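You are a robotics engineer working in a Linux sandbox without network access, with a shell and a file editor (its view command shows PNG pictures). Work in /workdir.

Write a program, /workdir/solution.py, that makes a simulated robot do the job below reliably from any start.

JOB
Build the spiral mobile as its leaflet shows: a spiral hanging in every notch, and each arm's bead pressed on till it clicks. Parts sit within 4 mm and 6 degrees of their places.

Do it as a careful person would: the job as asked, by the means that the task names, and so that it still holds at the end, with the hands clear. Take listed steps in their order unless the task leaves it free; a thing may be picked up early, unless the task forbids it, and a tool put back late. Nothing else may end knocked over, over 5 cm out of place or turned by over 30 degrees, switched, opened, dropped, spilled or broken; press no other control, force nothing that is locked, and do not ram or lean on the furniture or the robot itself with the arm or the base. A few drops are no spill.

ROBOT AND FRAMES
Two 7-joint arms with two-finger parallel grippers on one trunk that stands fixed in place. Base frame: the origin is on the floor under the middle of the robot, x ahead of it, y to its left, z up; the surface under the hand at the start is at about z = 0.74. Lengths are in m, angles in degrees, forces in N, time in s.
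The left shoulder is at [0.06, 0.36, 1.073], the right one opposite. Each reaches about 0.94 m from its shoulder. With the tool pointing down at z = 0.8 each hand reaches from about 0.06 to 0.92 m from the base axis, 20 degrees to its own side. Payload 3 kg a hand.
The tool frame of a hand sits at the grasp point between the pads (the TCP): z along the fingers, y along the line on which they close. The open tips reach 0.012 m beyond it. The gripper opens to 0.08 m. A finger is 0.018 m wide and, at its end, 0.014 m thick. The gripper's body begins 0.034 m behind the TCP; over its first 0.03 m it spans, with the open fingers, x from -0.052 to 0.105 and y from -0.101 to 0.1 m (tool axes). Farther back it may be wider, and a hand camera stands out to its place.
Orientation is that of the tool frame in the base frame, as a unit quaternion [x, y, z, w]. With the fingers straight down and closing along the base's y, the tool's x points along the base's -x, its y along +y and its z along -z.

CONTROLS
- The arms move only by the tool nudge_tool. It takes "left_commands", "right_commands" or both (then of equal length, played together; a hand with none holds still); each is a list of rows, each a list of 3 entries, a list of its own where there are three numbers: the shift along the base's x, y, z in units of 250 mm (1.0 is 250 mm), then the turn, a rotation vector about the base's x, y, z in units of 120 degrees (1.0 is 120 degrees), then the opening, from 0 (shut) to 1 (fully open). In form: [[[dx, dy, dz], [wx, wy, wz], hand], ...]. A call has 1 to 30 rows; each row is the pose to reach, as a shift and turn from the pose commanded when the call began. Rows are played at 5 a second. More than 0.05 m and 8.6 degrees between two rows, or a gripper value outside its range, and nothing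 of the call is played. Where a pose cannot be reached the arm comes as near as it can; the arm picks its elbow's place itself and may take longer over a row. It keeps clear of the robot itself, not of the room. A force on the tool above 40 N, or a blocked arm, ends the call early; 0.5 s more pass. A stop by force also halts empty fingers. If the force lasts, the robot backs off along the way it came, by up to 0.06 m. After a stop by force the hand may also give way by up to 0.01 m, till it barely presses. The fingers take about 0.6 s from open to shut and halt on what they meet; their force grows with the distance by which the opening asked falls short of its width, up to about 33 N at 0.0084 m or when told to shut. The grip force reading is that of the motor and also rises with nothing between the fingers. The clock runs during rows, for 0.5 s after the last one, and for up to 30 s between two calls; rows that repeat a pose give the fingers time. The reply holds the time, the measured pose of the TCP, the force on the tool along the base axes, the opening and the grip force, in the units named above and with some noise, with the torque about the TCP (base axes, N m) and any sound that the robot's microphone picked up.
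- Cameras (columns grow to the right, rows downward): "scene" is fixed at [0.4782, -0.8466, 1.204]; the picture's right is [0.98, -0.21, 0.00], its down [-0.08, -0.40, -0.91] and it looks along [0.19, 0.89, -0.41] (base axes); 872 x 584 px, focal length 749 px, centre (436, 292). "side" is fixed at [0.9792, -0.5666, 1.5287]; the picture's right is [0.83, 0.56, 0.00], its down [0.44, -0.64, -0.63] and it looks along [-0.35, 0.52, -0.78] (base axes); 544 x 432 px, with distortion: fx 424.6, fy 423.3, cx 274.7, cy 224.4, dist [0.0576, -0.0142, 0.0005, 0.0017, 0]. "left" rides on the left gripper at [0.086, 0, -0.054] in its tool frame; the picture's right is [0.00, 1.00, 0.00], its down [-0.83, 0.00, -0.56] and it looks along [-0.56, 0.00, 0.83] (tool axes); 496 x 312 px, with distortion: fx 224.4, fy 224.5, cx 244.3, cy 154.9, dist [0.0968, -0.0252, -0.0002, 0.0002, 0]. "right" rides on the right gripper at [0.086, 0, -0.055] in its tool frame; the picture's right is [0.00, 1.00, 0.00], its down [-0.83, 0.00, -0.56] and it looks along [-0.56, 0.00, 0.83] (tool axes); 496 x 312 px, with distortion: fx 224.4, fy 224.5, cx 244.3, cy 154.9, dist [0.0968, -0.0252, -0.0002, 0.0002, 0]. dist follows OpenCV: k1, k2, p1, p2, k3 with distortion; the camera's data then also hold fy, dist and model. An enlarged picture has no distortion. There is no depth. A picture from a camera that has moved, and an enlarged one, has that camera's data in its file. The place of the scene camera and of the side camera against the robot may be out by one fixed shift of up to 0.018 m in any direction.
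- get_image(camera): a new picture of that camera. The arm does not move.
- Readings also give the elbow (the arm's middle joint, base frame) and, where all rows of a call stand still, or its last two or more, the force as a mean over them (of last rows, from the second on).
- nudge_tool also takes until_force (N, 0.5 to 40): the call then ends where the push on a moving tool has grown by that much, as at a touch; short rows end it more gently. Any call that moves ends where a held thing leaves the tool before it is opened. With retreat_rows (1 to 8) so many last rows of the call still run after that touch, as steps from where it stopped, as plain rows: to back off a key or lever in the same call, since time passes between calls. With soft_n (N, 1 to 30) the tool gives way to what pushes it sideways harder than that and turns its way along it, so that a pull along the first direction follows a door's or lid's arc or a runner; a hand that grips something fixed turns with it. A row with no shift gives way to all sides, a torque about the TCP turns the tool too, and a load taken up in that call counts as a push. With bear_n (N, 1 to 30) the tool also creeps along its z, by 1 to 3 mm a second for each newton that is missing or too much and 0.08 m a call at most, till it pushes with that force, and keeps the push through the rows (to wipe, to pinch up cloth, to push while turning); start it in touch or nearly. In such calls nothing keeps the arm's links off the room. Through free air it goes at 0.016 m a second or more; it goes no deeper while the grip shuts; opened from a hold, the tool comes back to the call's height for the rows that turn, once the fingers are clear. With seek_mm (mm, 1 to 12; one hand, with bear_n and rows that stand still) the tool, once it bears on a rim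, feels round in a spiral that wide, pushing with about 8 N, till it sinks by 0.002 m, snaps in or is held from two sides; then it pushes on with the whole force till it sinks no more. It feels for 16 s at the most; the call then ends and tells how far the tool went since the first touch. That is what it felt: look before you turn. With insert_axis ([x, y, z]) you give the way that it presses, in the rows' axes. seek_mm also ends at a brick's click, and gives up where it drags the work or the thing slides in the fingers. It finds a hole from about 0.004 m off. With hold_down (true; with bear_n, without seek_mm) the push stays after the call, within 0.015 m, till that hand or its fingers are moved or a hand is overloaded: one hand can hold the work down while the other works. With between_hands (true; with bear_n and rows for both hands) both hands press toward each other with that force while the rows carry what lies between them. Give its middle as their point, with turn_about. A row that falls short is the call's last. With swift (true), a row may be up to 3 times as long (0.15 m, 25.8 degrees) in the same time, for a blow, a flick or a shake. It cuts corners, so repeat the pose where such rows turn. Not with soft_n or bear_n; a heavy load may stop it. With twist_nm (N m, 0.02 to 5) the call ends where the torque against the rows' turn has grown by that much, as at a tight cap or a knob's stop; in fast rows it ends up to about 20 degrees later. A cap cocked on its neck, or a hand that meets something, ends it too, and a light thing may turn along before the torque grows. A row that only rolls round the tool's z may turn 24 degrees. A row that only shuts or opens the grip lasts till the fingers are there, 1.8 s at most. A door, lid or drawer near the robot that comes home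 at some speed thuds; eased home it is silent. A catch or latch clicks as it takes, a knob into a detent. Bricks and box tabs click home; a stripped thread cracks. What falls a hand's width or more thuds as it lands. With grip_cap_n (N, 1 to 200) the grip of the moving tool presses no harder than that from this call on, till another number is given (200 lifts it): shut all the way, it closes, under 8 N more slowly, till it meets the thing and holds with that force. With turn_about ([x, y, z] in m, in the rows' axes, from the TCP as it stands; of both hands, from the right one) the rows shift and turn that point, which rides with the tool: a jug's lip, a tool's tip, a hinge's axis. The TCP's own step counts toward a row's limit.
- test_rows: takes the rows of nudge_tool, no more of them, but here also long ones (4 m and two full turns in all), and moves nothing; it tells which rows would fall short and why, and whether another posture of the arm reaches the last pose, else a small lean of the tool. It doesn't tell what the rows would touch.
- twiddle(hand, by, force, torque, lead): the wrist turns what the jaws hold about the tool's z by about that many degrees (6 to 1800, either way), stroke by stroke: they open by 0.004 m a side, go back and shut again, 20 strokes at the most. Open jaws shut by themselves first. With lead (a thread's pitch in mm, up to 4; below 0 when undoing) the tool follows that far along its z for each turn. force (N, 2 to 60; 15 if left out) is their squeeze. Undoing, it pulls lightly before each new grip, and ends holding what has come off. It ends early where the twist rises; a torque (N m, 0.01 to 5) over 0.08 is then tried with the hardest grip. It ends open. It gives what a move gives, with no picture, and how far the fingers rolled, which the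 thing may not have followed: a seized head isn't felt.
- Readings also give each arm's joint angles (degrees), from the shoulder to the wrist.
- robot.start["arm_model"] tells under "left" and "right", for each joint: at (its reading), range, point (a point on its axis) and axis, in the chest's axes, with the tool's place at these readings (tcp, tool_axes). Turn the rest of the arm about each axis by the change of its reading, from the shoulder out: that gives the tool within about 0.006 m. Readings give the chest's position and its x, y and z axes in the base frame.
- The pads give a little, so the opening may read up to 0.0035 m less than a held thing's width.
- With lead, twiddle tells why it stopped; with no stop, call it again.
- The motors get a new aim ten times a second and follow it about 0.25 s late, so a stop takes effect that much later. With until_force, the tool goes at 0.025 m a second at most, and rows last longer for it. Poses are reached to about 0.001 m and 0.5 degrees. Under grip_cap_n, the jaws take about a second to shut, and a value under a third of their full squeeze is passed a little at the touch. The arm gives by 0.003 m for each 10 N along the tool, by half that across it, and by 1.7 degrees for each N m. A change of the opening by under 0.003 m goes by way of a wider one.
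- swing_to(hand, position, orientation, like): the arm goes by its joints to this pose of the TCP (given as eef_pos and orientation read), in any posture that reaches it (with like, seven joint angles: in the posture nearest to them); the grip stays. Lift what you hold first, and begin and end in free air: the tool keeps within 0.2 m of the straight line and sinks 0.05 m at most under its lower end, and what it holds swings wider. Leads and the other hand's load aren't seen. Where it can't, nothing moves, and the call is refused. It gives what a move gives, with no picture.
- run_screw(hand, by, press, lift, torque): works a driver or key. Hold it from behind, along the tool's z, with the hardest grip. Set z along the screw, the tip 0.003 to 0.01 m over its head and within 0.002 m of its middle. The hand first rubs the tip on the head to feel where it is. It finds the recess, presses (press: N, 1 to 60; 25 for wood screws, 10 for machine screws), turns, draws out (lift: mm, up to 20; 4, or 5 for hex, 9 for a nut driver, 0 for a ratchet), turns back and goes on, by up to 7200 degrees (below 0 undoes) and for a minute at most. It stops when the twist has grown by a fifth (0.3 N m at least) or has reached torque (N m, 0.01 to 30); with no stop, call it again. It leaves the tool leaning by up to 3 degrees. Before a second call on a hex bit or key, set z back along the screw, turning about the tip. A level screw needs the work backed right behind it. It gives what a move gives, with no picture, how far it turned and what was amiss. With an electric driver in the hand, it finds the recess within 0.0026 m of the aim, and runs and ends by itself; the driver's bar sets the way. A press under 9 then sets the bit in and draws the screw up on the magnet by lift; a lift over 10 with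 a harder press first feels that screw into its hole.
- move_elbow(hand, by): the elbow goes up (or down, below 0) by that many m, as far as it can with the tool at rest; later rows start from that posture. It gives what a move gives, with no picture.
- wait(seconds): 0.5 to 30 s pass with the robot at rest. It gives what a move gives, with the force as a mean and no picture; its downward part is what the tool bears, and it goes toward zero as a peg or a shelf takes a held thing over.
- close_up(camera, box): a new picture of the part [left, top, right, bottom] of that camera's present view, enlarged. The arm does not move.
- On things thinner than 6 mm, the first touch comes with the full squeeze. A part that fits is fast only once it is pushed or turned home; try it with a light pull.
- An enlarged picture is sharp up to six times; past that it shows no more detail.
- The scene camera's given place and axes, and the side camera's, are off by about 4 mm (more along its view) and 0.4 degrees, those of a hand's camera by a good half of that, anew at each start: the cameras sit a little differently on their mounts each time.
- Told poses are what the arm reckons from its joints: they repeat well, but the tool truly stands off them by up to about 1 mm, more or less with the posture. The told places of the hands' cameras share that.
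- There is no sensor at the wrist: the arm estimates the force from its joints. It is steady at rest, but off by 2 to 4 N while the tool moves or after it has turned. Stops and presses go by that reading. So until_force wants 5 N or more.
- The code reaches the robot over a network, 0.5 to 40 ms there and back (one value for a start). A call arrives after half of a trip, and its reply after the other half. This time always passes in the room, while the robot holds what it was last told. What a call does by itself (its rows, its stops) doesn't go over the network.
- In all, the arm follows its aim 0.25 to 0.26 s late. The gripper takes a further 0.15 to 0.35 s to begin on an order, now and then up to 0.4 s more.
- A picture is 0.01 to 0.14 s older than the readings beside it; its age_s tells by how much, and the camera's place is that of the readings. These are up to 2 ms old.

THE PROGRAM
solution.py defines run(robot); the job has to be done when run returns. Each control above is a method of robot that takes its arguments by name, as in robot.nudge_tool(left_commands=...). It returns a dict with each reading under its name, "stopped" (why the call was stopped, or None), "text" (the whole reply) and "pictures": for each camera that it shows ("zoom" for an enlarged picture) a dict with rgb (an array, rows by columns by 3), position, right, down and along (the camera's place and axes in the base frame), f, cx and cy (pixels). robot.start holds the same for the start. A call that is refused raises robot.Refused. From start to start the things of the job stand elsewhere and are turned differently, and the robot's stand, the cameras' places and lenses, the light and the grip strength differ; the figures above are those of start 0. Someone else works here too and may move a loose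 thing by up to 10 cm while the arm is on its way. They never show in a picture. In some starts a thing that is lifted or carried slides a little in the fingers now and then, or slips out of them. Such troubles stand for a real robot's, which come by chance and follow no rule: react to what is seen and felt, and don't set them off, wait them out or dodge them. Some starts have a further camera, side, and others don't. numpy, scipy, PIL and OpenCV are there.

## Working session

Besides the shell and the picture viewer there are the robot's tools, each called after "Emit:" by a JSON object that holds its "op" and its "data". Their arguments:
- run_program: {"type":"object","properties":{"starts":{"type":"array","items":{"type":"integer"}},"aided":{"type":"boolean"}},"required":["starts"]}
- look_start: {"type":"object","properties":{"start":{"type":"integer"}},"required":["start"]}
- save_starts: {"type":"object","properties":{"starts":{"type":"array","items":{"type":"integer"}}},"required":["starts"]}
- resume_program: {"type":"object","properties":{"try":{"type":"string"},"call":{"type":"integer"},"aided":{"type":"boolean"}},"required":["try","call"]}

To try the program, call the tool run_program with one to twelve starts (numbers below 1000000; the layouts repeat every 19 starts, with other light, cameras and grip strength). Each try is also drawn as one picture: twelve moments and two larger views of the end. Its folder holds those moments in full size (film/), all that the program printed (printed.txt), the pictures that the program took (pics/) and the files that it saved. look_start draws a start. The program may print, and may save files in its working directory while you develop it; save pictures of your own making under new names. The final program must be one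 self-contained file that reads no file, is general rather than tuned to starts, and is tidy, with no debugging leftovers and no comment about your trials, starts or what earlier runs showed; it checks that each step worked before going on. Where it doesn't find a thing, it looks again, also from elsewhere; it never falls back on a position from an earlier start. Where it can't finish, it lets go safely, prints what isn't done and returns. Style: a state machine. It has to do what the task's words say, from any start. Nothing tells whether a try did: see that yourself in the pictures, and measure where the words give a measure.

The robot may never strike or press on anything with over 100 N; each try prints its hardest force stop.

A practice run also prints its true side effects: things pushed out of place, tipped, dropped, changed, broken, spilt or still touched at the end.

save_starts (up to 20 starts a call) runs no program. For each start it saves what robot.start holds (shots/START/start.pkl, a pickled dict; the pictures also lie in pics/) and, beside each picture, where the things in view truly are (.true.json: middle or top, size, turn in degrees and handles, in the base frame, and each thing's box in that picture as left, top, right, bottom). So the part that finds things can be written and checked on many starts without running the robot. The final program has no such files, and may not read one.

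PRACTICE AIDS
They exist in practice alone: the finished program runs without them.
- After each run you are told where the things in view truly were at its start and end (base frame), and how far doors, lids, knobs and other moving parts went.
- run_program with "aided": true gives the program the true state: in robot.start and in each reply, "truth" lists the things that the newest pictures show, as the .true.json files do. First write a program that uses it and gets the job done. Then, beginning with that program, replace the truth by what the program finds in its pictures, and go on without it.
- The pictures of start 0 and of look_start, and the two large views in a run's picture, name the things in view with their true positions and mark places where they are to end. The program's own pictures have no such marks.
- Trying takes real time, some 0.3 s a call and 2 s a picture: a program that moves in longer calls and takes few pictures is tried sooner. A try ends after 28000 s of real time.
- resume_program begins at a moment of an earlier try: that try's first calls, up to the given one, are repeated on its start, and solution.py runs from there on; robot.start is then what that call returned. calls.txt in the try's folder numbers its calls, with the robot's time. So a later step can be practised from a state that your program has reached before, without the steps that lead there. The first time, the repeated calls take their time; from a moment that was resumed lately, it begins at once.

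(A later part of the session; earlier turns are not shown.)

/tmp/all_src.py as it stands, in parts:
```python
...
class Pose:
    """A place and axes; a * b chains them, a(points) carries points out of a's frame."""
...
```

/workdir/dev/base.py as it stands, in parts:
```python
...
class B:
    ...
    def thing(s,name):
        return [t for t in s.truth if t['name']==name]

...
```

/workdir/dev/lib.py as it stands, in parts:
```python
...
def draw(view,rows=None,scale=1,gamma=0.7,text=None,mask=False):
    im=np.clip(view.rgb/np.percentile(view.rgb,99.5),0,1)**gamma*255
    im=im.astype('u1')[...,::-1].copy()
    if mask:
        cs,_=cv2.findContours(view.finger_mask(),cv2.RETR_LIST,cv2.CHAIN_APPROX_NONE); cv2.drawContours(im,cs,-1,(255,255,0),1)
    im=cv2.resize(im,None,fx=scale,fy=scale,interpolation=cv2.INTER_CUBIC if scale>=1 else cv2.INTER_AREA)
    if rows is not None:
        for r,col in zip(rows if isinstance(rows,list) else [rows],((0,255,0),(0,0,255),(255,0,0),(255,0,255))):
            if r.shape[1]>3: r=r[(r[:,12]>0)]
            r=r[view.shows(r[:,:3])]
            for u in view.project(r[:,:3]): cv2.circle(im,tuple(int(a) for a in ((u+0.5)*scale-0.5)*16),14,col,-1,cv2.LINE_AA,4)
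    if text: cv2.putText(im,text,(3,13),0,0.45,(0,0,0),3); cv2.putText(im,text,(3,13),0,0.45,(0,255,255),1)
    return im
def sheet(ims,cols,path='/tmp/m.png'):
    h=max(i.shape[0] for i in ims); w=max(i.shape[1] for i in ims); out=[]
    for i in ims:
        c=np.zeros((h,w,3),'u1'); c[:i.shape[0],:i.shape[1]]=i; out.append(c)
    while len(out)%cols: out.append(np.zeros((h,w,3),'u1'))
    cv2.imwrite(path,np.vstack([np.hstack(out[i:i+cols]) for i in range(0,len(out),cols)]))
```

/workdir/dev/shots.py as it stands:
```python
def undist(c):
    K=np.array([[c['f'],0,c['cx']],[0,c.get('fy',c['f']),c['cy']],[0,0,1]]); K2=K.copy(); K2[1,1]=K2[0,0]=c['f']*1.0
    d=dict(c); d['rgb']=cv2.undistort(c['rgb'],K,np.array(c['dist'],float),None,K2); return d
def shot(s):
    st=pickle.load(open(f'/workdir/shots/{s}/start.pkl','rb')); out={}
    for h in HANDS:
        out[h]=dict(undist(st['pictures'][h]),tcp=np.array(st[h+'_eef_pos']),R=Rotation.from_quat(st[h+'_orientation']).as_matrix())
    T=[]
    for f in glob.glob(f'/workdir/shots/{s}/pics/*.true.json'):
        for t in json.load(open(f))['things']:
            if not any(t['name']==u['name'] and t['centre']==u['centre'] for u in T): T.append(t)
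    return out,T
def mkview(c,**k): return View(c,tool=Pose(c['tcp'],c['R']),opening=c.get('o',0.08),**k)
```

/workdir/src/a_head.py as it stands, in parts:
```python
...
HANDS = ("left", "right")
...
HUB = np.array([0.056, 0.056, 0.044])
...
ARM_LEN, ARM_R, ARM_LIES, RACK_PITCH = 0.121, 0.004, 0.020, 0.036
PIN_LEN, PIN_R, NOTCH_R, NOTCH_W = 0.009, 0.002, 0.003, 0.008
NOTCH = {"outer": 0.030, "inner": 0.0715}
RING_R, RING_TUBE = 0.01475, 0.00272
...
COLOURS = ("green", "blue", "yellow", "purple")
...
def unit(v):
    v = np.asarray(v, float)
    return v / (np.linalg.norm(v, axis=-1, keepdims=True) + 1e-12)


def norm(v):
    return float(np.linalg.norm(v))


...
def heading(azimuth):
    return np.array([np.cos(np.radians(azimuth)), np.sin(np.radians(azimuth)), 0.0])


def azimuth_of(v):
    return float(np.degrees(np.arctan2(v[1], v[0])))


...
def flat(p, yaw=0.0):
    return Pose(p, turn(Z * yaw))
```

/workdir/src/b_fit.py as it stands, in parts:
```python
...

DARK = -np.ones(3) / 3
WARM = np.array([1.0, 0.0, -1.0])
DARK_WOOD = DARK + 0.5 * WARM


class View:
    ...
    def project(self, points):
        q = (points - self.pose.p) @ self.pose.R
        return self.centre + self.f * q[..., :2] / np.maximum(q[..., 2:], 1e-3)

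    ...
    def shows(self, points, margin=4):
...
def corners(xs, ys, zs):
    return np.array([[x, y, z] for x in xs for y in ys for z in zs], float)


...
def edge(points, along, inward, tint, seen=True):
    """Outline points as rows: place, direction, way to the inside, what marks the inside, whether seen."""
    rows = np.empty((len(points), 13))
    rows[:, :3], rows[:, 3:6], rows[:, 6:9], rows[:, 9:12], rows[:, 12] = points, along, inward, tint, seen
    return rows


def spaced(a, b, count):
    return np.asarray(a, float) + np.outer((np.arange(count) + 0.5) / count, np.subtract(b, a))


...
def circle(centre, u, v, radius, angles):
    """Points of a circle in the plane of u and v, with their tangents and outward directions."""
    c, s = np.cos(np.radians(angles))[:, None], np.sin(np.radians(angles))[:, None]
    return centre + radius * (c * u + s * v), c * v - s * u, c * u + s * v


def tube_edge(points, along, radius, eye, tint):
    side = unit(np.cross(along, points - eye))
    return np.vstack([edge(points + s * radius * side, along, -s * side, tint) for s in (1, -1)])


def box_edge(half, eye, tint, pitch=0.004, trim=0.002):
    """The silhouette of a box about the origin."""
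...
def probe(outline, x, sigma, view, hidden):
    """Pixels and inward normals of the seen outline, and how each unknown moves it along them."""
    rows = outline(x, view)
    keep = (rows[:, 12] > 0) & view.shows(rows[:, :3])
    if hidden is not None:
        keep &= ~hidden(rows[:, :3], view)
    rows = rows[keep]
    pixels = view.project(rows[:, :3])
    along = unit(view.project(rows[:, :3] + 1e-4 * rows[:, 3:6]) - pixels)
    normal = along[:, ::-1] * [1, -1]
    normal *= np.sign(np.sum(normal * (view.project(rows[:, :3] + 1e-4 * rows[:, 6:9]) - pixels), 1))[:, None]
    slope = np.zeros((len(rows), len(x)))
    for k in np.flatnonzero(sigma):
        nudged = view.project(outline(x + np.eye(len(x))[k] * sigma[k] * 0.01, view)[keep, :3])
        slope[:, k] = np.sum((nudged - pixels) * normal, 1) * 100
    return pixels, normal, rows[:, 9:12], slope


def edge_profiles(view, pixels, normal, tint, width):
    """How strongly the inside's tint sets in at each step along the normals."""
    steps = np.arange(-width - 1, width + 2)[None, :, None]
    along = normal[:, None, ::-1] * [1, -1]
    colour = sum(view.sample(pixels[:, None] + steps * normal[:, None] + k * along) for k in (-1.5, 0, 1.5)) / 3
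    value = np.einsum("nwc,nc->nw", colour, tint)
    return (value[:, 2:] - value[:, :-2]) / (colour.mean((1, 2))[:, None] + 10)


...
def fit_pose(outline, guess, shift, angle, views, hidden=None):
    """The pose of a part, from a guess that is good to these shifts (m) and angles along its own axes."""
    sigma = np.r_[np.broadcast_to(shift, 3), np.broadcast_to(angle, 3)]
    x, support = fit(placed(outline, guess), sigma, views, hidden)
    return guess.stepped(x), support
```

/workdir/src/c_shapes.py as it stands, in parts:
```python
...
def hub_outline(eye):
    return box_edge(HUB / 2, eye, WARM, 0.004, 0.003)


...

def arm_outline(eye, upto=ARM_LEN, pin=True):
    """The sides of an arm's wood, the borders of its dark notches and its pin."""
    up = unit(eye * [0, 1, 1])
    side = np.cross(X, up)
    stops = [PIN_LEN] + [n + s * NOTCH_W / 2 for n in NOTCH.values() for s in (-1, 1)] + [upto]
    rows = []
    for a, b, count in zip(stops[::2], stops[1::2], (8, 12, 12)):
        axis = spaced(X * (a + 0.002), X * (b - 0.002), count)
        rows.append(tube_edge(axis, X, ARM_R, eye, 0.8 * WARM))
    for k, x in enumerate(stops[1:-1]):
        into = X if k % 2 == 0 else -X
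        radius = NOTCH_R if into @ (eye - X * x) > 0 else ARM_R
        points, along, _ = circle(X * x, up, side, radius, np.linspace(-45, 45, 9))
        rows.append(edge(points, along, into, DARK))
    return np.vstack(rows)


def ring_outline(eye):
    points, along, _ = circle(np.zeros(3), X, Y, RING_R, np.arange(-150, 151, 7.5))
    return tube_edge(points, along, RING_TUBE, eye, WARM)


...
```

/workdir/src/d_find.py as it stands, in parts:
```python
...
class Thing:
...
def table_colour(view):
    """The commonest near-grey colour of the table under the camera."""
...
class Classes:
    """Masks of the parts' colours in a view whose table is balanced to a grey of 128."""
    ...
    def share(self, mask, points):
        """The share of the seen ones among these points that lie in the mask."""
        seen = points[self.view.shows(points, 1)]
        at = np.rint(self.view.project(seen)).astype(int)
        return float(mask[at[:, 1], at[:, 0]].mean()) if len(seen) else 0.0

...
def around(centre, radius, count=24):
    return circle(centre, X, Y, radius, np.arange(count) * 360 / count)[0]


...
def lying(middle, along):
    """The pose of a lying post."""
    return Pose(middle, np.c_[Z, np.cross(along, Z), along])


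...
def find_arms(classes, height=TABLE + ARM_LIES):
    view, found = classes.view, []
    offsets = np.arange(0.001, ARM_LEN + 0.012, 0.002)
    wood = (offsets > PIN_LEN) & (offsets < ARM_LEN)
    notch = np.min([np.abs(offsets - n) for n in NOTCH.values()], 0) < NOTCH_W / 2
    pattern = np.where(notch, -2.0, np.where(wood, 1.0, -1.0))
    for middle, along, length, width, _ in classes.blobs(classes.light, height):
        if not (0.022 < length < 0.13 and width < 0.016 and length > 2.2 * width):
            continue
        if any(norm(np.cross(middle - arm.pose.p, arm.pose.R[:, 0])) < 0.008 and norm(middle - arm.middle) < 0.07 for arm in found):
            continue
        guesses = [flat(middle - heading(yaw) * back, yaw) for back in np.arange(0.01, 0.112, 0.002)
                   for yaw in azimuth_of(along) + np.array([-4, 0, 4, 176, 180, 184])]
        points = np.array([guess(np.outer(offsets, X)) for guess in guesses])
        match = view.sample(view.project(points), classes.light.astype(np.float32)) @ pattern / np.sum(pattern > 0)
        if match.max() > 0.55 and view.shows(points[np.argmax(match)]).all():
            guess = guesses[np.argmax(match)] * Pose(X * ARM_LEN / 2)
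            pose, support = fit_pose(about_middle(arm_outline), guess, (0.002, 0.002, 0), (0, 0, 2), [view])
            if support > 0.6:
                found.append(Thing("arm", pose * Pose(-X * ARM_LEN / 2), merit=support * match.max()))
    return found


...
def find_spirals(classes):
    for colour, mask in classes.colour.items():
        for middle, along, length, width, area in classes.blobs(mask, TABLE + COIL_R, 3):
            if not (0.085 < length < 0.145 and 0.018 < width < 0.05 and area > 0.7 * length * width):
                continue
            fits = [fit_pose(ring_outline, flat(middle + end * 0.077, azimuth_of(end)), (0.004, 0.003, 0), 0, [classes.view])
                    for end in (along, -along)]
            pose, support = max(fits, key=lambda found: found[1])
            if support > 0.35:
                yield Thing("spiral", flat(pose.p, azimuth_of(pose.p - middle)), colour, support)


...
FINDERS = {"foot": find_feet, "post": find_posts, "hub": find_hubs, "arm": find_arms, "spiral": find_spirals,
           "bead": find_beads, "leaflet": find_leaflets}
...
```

View /tmp/m.png

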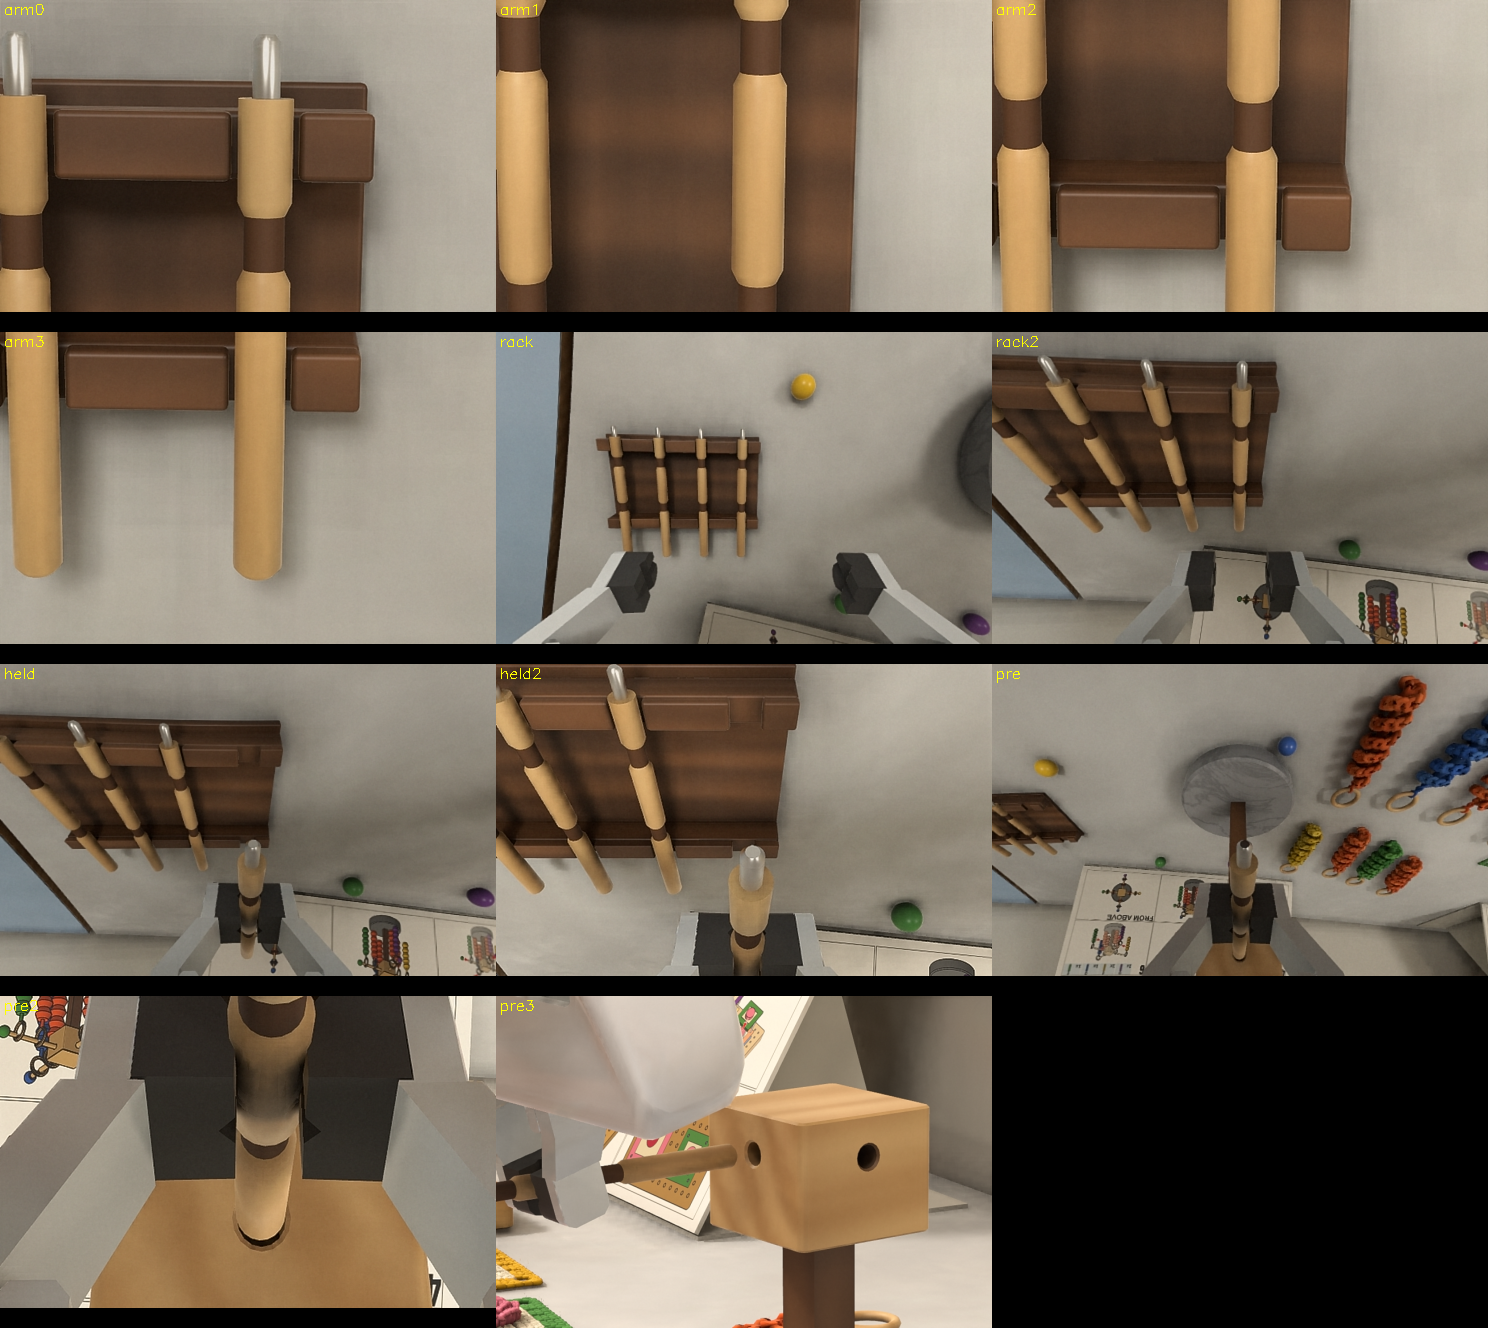

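```bash
cd /workdir; python3 - <<'E'
s=open('src/a_head.py').read()
s=s.replace('"inner": 0.0715','"inner": 0.071')
open('src/a_head.py','w').write(s)
s=open('src/b_fit.py').read()
s=s.replace('''DARK = -np.ones(3) / 3
WARM = np.array([1.0, 0.0, -1.0])
DARK_WOOD = DARK + 0.5 * WARM
''','''# A tint is one or two weightings of red, green and blue that rise from outside a part to inside it.
DARK = -np.ones(3) / 3
WARM = np.array([1.0, 0.0, -1.0])
DARK_WOOD = DARK + 0.5 * WARM
LIGHT_WOOD = np.r_[WARM, -0.3, 0.8, 0.0]
''')
s=s.replace('''    rows = np.empty((len(points), 13))
    rows[:, :3], rows[:, 3:6], rows[:, 6:9], rows[:, 9:12], rows[:, 12] = points, along, inward, tint, seen
''','''    rows = np.empty((len(points), 16))
    rows[:, :3], rows[:, 3:6], rows[:, 6:9], rows[:, 9:15], rows[:, 15] = points, along, inward, np.resize(tint, 6), seen
''')
s=s.replace("keep = (rows[:, 12] > 0)","keep = (rows[:, 15] > 0)").replace("return pixels, normal, rows[:, 9:12], slope","return pixels, normal, rows[:, 9:15].reshape(-1, 2, 3), slope")
s=s.replace('''    value = np.einsum("nwc,nc->nw", colour, tint)
    return (value[:, 2:] - value[:, :-2]) / (colour.mean((1, 2))[:, None] + 10)''','''    rise = (colour[:, 2:] - colour[:, :-2]) @ tint.transpose(0, 2, 1)
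    return rise.max(2) / (colour.mean((1, 2))[:, None] + 10)''')
open('src/b_fit.py','w').write(s)
s=open('src/c_shapes.py').read()
s=s.replace("box_edge(HUB / 2, eye, WARM,","box_edge(HUB / 2 - 0.0002, eye, LIGHT_WOOD,").replace("RING_TUBE, eye, WARM)","RING_TUBE, eye, LIGHT_WOOD)")
a=s.index("def arm_outline"); b=s.index("def ring_outline")
s=s[:a]+'''def arm_outline(eye, upto=ARM_LEN):
    """The sides of an arm's wood and the borders of its dark notches."""
    up = unit(eye * [0, 1, 1])
    side = np.cross(X, up)
    borders = [n + s * NOTCH_W / 2 for n in NOTCH.values() for s in (-1, 1)]
    rows = []
    for a, b, count in zip([PIN_LEN - 0.001] + borders[1::2], borders[::2] + [upto], (8, 12, 12)):
        rows.append(tube_edge(spaced(X * (a + 0.002), X * (b - 0.002), count), X, ARM_R, eye, LIGHT_WOOD))
    for x, into in zip(borders, (X, -X, X, -X)):
        points, along, _ = circle(X * x, up, side, NOTCH_R, np.linspace(-45, 45, 9))
        shoulder = circle(X * x - into * 0.002, up, side, ARM_R, np.linspace(-35, 35, 9))[0]
        grazing = into @ unit(X * x - eye) > 0.89
        rows.append(edge(shoulder if grazing else points, along, into, DARK))
    return np.vstack(rows)


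'''+s[b:]
open('src/c_shapes.py','w').write(s)
s=open('src/d_find.py').read()
s=s.replace('''            fits = [fit_pose(ring_outline, flat(middle + end * 0.077, azimuth_of(end)), (0.004, 0.003, 0), 0, [classes.view])
                    for end in (along, -along)]
            pose, support = max(fits, key=lambda found: found[1])
            if support > 0.35:
                yield Thing("spiral", flat(pose.p, azimuth_of(pose.p - middle)), colour, support)
''','''            found = []
            for end in (along, -along):
                guess = flat(middle + end * 0.077, azimuth_of(end))
                pose, support = fit_pose(ring_outline, guess, (0.004, 0.003, 0), 0, [classes.view])
                pose = flat(pose.p, azimuth_of(pose.p - middle))
                cord = classes.share(mask, spaced(pose(-X * 0.016), pose(-X * 0.026), 8))
                if support > 0.45 and classes.share(classes.light, around(pose.p, RING_R)) > 0.25:
                    found.append(Thing("spiral", pose, colour, support * (1 + cord) / 2))
            if found:
                yield max(found, key=lambda thing: thing.merit)
''')
s=s.replace('''                if support > 0.6:
                    yield Thing("bead"''','''                if support > 0.4:
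                    yield Thing("bead"''')
open('src/d_find.py','w').write(s)
E
sed -i 's/r=r\[(r\[:,12\]>0)\]/r=r[(r[:,15]>0)]/' dev/lib.py
(python3 dev/tdet.py $(seq 0 19) > /tmp/o1 &  python3 dev/tdet.py $(seq 20 38) > /tmp/o2; wait); cat /tmp/o1 /tmp/o2 | grep -v "^foot\|^post\|^hub"
cat > dev/layouts.py <<'E'
exec(open('/workdir/dev/lib.py').read()); exec(open('/workdir/dev/shots.py').read())
L={}
for s in range(19):
    things=[]; det=[]; edge=[]; T=[]
    for ss in (s,s+19):
        o,T2=shot(ss); T+=[t for t in T2 if not any(t['centre']==u['centre'] for u in T)]
        for h in HANDS:
            c=o[h]; v=mkview(c,white=table_colour(mkview(c))/128); cl=Classes(v)
            det+=[(f,v) for k in('bead','leaflet','spiral') for f in FINDERS[k](cl)]
            g=corners(np.arange(.3,.6,.002),(v.pose.p[1]*.5,),(.74,)); g=g[v.shows(g,12)]; u=np.rint(v.project(g)).astype(int); m=cl.grey[u[:,1],u[:,0]]
            if not m[:3].any() and m.any(): edge.append(g[np.argmax(m),0])
    lf=max([f for f,v in det if f.kind=='leaflet'],key=lambda f:f.merit,default=None)
    for t in T:
        k=t['name'].split()[-1]; p=np.array(t['centre']); d=heading(t['yaw']+90); d*=np.sign(d[0])
        if k=='foot': things.append((k,flat(p+Z*.015,t['yaw']),None))
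        if k=='hub': things.append((k,flat(p,t['yaw']),None))
        if k=='post': things.append((k,lying(p,d),None))
        if k=='arm': things.append((k,flat(p-d*.0605,azimuth_of(d)),None))
        if k=='spiral': things.append((k,flat(p+d*.0565,azimuth_of(d)),min([f for f,v in det if f.kind==k],key=lambda f:norm(f.middle-p)).colour))
    for col in COLOURS:
        b=[f for f,v in det if f.kind=='bead' and f.colour==col and f.pose.p[0]<(lf.pose.p[0]+.02 if lf else .92)]
        if b: things.append(('bead',max(b,key=lambda f:f.merit).pose,col))
    if lf: things.append(('leaflet',lf.pose,None))
    L[s]=dict(things=[(k,p.p,p.R,c) for k,p,c in things],edge=np.median(edge) if edge else None)
    print(s,len(things),L[s]['edge'],lf and (lf.pose.p[:2],round(lf.pose.yaw,1)))
pickle.dump(L,open('/workdir/dev/layouts.pkl','wb'))
E
python3 dev/layouts.py
```

```text
2 left ['miss arm [ 0.83  -0.209] d=0.74', 'miss spiral [0.881 0.374] d=0.63']
4 left ['false green bead [1.0496 0.211 ] 1.00']
9 left ['false green bead [0.9707 0.051 ] 1.00']
10 right ['miss spiral [0.799 0.186] d=0.71']
15 right ['miss arm [ 0.732 -0.177] d=0.46']
16 left ['miss arm [ 0.87  -0.222] d=0.61']
16 right ['miss arm [ 0.87  -0.222] d=0.49', 'miss arm [ 0.86  -0.256] d=0.48']
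{'foot': 29, 'spiral': 143, 'leaf': 12, 'post': 28, 'arm': 80, 'bead': 26, 'hub': 12, 'miss arm': 5, 'miss spiral': 2} {'foot': 2.7, 'post': 2.2, 'hub': 3.0, 'arm': 7.0, 'spiral': 10.7, 'bead': 2.4, 'leaflet': 0.8}
spiral 151 mean [-0.64 -0.94 -0.14  0.83] sd [3.34 2.66 0.71 0.15] max [8.3 8.2 3. ] 0.38
arm 78 mean [-0.89 -0.28 -0.03  0.87] sd [2.73 2.22 0.48 0.06] max [7.1 5.3 1.3] 0.67
bead 28 mean [-0.3  -0.83  0.    0.76] sd [2.2  3.02 0.   0.12] max [5.1 9.1 0. ] 0.56
20 right ['miss spiral [0.833 0.197] d=0.75']
33 right ['false green bead [0.9494 0.2562] 0.50']
35 left ['miss arm [ 0.86  -0.256] d=0.73']
36 left ['miss post [ 0.653 -0.166] d=0.58']
{'foot': 29, 'spiral': 137, 'leaf': 11, 'post': 24, 'hub': 9, 'arm': 76, 'miss spiral': 1, 'bead': 24, 'miss arm': 1, 'miss post': 1} {'foot': 2.9, 'post': 1.9, 'hub': 2.5, 'arm': 8.5, 'spiral': 9.7, 'bead': 2.5, 'leaflet': 0.7}
spiral 144 mean [-1.23 -0.27 -0.09  0.84] sd [3.17 2.92 0.64 0.14] max [12.3 12.8  2.7] 0.46
arm 79 mean [-1.3  -0.8   0.02  0.88] sd [2.13 2.02 0.51 0.07] max [5.4 4.4 2.4] 0.51
bead 25 mean [-0.77 -0.47  0.    0.79] sd [2.58 3.02 0.   0.11] max [6.6 6.5 0. ] 0.57Traceback (most recent call last):
  File "/workdir/dev/layouts.py", line 9, in <module>
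    det+=[(f,v) for k in('bead','leaflet','spiral') for f in FINDERS[k](cl)]
                                                             ~~~~~~~~~~^^^^
  File "/tmp/all_src.py", line 563, in find_beads
    pose, support = fit_pose(lambda eye: bead_outline(eye, colour), Pose(middle), (0.002, 0.002, 0), 0, [classes.view])
                    ~~~~~~~~^^^^^^^^^^^^^^^^^^^^^^^^^^^^^^^^^^^^^^^^^^^^^^^^^^^^^^^^^^^^^^^^^^^^^^^^^^^^^^^^^^^^^^^^^^^
  File "/tmp/all_src.py", line 302, in fit_pose
    x, support = fit(placed(outline, guess), sigma, views, hidden)
                 ~~~^^^^^^^^^^^^^^^^^^^^^^^^^^^^^^^^^^^^^^^^^^^^^^
  File "/tmp/all_src.py", line 275, in fit
    probes = [(v, probe(outline, z * sigma, sigma, v, hidden)) for v in views]
                  ~~~~~^^^^^^^^^^^^^^^^^^^^^^^^^^^^^^^^^^^^^^
  File "/tmp/all_src.py", line 225, in probe
    rows = outline(x, view)
  File "/tmp/all_src.py", line 217, in moved
    rows = outline(at.inverse()(view.pose.p))
  File "/tmp/all_src.py", line 563, in <lambda>
    pose, support = fit_pose(lambda eye: bead_outline(eye, colour), Pose(middle), (0.002, 0.002, 0), 0, [classes.view])
                                         ~~~~~~~~~~~~^^^^^^^^^^^^^
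  File "/tmp/all_src.py", line 380, in bead_outline
    return edge(points, along, -out, TINTS[colour], points[:, 2] > -BEAD_LIES + 0.001)
TypeError: 'list' object is not callable
```

```bash
cd /workdir; sed -i 's/edge=\[\]/edg=[]/; s/edge.append/edg.append/; s/np.median(edge) if edge else/np.median(edg) if edg else/' dev/layouts.py; python3 dev/layouts.py
cat > dev/maps.py <<'E'
def mapimg(things,edge=None,text='',extra=(),sc=330):
    im=np.full((int(.72*sc),int(1.1*sc),3),235,'u1'); px=lambda p:(int((.58-p[1])*sc),int((1.08-p[0])*sc))
    C={'orange':(0,120,255),'yellow':(0,210,230),'green':(0,160,0),'blue':(220,80,0),'purple':(160,0,130)}
    for x in np.arange(.4,1.05,.1): cv2.line(im,px((x,.6)),px((x,-.6)),(215,215,215),1)
    for y in np.arange(-.5,.55,.1): cv2.line(im,px((.3,y)),px((1.1,y)),(215,215,215) if abs(y)>.01 else (170,170,170),1)
    for sg in(1,-1): cv2.circle(im,px((.06,.36*sg)),int(.775*sc),(150,150,255),1)
    if edge: cv2.line(im,px((edge,.6)),px((edge,-.6)),(0,0,0),1)
    for t in things:
        P=t.pose
        if t.kind=='foot': cv2.circle(im,px(P.p),int(.07*sc),(120,120,120),-1)
        if t.kind=='post': cv2.line(im,px(P(Z*.089)),px(P(-Z*.089)),(30,50,90),int(.018*sc))
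        if t.kind=='hub': cv2.fillConvexPoly(im,np.array([px(P(.0396*heading(a))) for a in(45,135,225,315)]),(110,170,210))
        if t.kind=='arm': cv2.line(im,px(P.p),px(P(X*.121)),(60,110,160),2)
        if t.kind=='spiral': cv2.line(im,px(P(-X*.04)),px(P(-X*.12)),C[t.colour],int(.028*sc)); cv2.circle(im,px(P.p),int(.015*sc),(60,110,160),1)
        if t.kind=='bead': cv2.circle(im,px(P.p),int(.012*sc),C[t.colour],-1)
        if t.kind=='leaflet': cv2.polylines(im,[np.array([px(P(q)) for q in((0,.21,0),(0,-.21,0),(.15,-.21,0),(.15,.21,0))])],True,(0,0,0),1)
    for p,r,col in extra: cv2.circle(im,px(p),int(r*sc),col,1)
    cv2.putText(im,text,(3,14),0,.5,(0,0,0),1); im[:,-1]=0; im[-1]=0
    return im
def layout(s):
    L=pickle.load(open('/workdir/dev/layouts.pkl','rb'))[s]
    return [Thing(k,Pose(p,R),c) for k,p,R,c in L['things']],L['edge']
E
cat > /tmp/a.py <<'E'
exec(open('/workdir/dev/lib.py').read()); exec(open('/workdir/dev/maps.py').read())
sheet([mapimg(*layout(s),str(s)) for s in range(19)],4)
E
python3 /tmp/a.py
```

```text
0 20 0.4990000000000002 (array([ 0.9167, -0.0295]), -1.8)
1 19 0.4500000000000001 None
2 19 0.49800000000000016 None
3 20 0.4060000000000001 (array([ 0.8096, -0.0231]), -0.5)
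4 20 None (array([0.8766, 0.1393]), 0.4)
5 20 None (array([0.7936, 0.1628]), -0.2)
6 24 0.3980000000000001 (array([0.8242, 0.0998]), -4.0)
7 20 0.4020000000000001 (array([0.83 , 0.131]), -2.6)
8 23 0.4520000000000001 None
9 20 None (array([0.8245, 0.0046]), -0.1)
10 20 0.5000000000000002 (array([0.9137, 0.0527]), 1.8)
11 20 None (array([0.81  , 0.0723]), 4.0)
12 20 0.4480000000000001 (array([0.8673, 0.1595]), -5.2)
13 27 0.5020000000000002 (array([0.926 , 0.0557]), -1.5)
14 18 0.5490000000000003 None
15 20 None (array([ 0.8093, -0.0289]), -1.6)
16 24 0.5000000000000002 (array([0.9276, 0.0758]), 1.3)
17 20 None (array([0.8198, 0.0484]), 3.3)
18 25 0.4520000000000001 None
```

View /tmp/m.png

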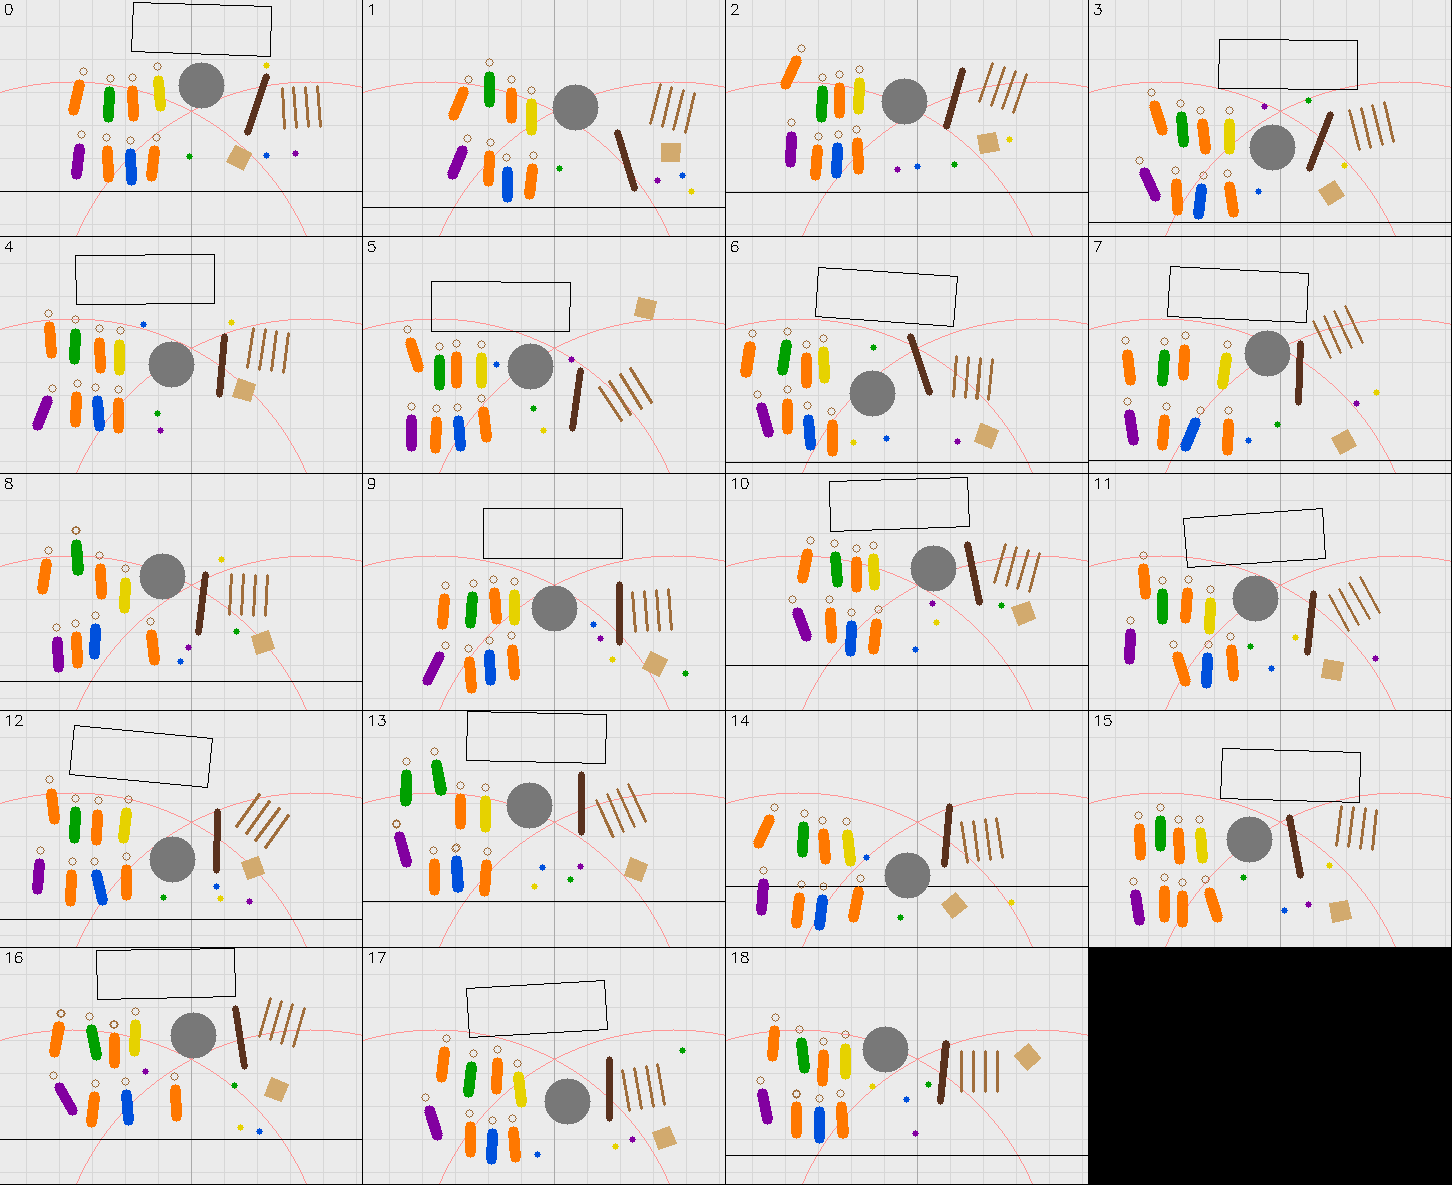

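```bash
cd /workdir
cut -c1-230 runs/016_start3/log.txt | grep -v "^    " | head -14; cut -c1-200 runs/012_start3/log.txt | grep -v "^    " | head -10; grep -h "force on\|stopped\|grown" runs/0*/log.txt | cut -c150-330 | sort | uniq -c | sort -rn | head -5; tail -5 runs/017_start3/calls.txt | cut -c1-200; grep swing runs/017_start3/calls.txt | cut -c1-100;  grep -h swing runs/017_start3/log.txt | cut -c1-250; ls -la --time-style=full-iso runs/017_start3/pics | awk '{print $7,$9}' | sed -n '4p;$p'
```

```text
[1]  t=186.1 right p=[0.4325, -0.0005, 0.9273] F=[0.2, -3.2, 2.2] M=[-0.24, 0.19, 0.43] o=0.0189 g=38.9 q=[85.7, 17.1, -24.2, 147.8, -125.4, 75.6, -9.3]  
[4]  t=187.6 right p=[0.4353, 0.0006, 0.9273] F=[0.0, -3.6, 0.7] M=[-0.11, 0.04, 0.56] o=0.0189 g=38.7 q=[85.5, 17.3, -24.3, 147.5, -125.7, 75.3, -9.3]  
[6]  t=189.1 right p=[0.4383, 0.0012, 0.9272] F=[0.7, -3.8, 0.1] M=[-0.22, 0.02, 0.59] o=0.0189 g=39.3 q=[85.2, 17.6, -24.4, 147.1, -126.0, 75.1, -9.3]  
[8]  t=190.7 right p=[0.4409, 0.001, 0.9273] F=[-0.5, -3.1, -0.5] M=[-0.08, -0.05, 0.54] o=0.0189 g=38.8 q=[85.0, 17.7, -24.5, 146.9, -126.3, 74.9, -9.2]  
[10]  t=192.2 right p=[0.4438, 0.0017, 0.9274] F=[0.2, -2.3, 0.4] M=[-0.07, 0.08, 0.48] o=0.0189 g=39.1 q=[84.7, 17.9, -24.6, 146.5, -126.6, 74.6, -9.2]  
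[12]  t=193.7 right p=[0.4465, 0.002, 0.9273] F=[-1.5, -1.8, 0.7] M=[-0.26, -0.08, 0.34] o=0.0189 g=38.6 q=[84.5, 18.2, -24.7, 146.1, -127.0, 74.5, -9.1]  ['heard: snap']
[14]  t=195.2 right p=[0.4477, 0.0027, 0.9268] F=[-4.9, -2.7, 1.2] M=[-0.25, 0.05, 0.49] o=0.0189 g=38.9 q=[84.3, 18.4, -24.7, 145.9, -127.1, 74.4, -9.0]  
[16]  t=196.7 right p=[0.4494, 0.0032, 0.9266] F=[-9.1, -3.6, 0.3] M=[-0.24, -0.08, 0.5] o=0.0189 g=38.9 q=[84.1, 18.5, -24.8, 145.7, -127.4, 74.1, -9.1]  
[18]  t=198.3 right p=[0.4508, 0.004, 0.9262] F=[-12.4, -4.8, 0.7] M=[-0.12, -0.12, 0.42] o=0.0189 g=39.2 q=[84.0, 18.7, -24.8, 145.5, -127.5, 73.9, -9.1]  
[20]  t=199.8 right p=[0.4526, 0.0039, 0.9253] F=[-16.0, -5.6, 0.9] M=[-0.22, 0.0, 0.45] o=0.0189 g=39.0 q=[83.7, 18.9, -24.8, 145.3, -128.0, 73.9, -8.5]  
time: 199.8
left_eef_pos: [0.584, 0.0282, 0.9528]
left_orientation: [0.996, 0.093, 0.006, 0.001]
left_force: [17.8, 4.3, 8.5]
[1]  t=102.2 right p=[0.4738, 0.006, 0.9356] F=[-0.7, -0.8, 0.0] M=[0.04, -0.04, -0.15] o=0.0068 g=38.6 q=[100.0, 14.3, -56.5, 135.2, 7.9, 24.5, 28.4]  
[4]  t=103.3 right p=[0.4775, 0.0067, 0.9355] F=[0.9, 0.4, 1.1] M=[-0.05, 0.21, 0.04] o=0.0068 g=38.8 q=[99.0, 14.8, -55.7, 134.5, 8.7, 24.7, 27.6]  
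[6]  t=104.5 right p=[0.4819, 0.0079, 0.9363] F=[-0.6, 0.8, -0.1] M=[-0.03, -0.11, 0.06] o=0.0068 g=38.8 q=[98.0, 15.4, -54.9, 133.7, 9.5, 25.1, 26.8]  
[8]  t=105.6 right p=[0.4862, 0.0079, 0.9358] F=[-0.2, 0.2, 0.5] M=[0.1, 0.1, -0.09] o=0.0068 g=39.0 q=[96.9, 16.0, -54.1, 133.0, 10.3, 25.3, 26.0]  
[10]  t=106.7 right p=[0.4902, 0.0091, 0.9361] F=[-0.5, 0.3, -0.2] M=[-0.15, -0.08, 0.05] o=0.0068 g=38.6 q=[95.9, 16.5, -53.4, 132.3, 11.0, 25.6, 25.3]  
[12]  t=107.8 right p=[0.4937, 0.0097, 0.936] F=[0.3, 0.9, -0.4] M=[-0.21, 0.0, -0.03] o=0.0068 g=38.8 q=[95.0, 17.0, -52.7, 131.6, 11.6, 25.8, 24.7]  
[14]  t=109.0 right p=[0.4979, 0.0104, 0.9357] F=[-0.1, -0.8, 0.4] M=[0.05, -0.07, 0.02] o=0.0068 g=38.6 q=[94.1, 17.5, -52.1, 130.9, 12.3, 26.0, 24.0]  
[16]  t=110.1 right p=[0.5016, 0.0105, 0.9361] F=[0.5, 0.2, -1.2] M=[0.07, -0.05, -0.21] o=0.0068 g=39.4 q=[93.3, 17.9, -51.5, 130.3, 12.8, 26.2, 23.3]  
      1 topped in row 19 (right hand): the force on the tool changed by as much as 
      1 5] stopped in row 2 (right hand): the force on the tool passed its limit at 40 N (the readings are from after the stop); the commanded pose is now the measured one ['stops so far: 1
      1 4] stopped in row 6 (right hand): the force on the tool changed by as much as  
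      1 2.3] stopped in row 16 (right hand): the force on the tool changed by as much as was asked; the commanded pose now lies on the row's line, as far along as the tool got ['stops so fa
      1 07.1] stopped in row 18 (left hand): the force on the tool changed by as much as  
97 111.2 s nudge_tool
98 115.8 s nudge_tool
99 117.3 s nudge_tool
100 121.4 s nudge_tool
101 122.8 s nudge_tool
92 98.0 s swing_to
93 102.1 s swing_to
94 106.2 s swing_to
[92] swing t=98.0 left p=[0.4498, 0.2802, 1.0002] F=[4.5, 0.5, 8.8] M=[0.37, -0.26, 0.15] o=0.08 g=0.0 q=[14.2, -20.4, -2.7, 151.6, -1.3, 49.0, -167.2]  
[93] swing t=102.1 left p=[0.4192, -0.0004, 0.9304] F=[0.4, 4.8, 4.5] M=[0.41, 0.19, -0.25] o=0.08 g=0.2 q=[33.0, 21.1, 33.5, 143.4, -112.9, 93.4, -21.6]  
[94] swing t=106.2 left p=[0.4504, 0.28, 1.0006] F=[5.0, 2.6, 9.0] M=[0.12, -0.23, 0.02] o=0.08 g=0.0 q=[13.8, -20.4, -2.2, 151.5, -1.1, 49.0, -167.6]  
00:00:00.000000000 000_left.json
00:00:00.000000000 102_zoom.png
```

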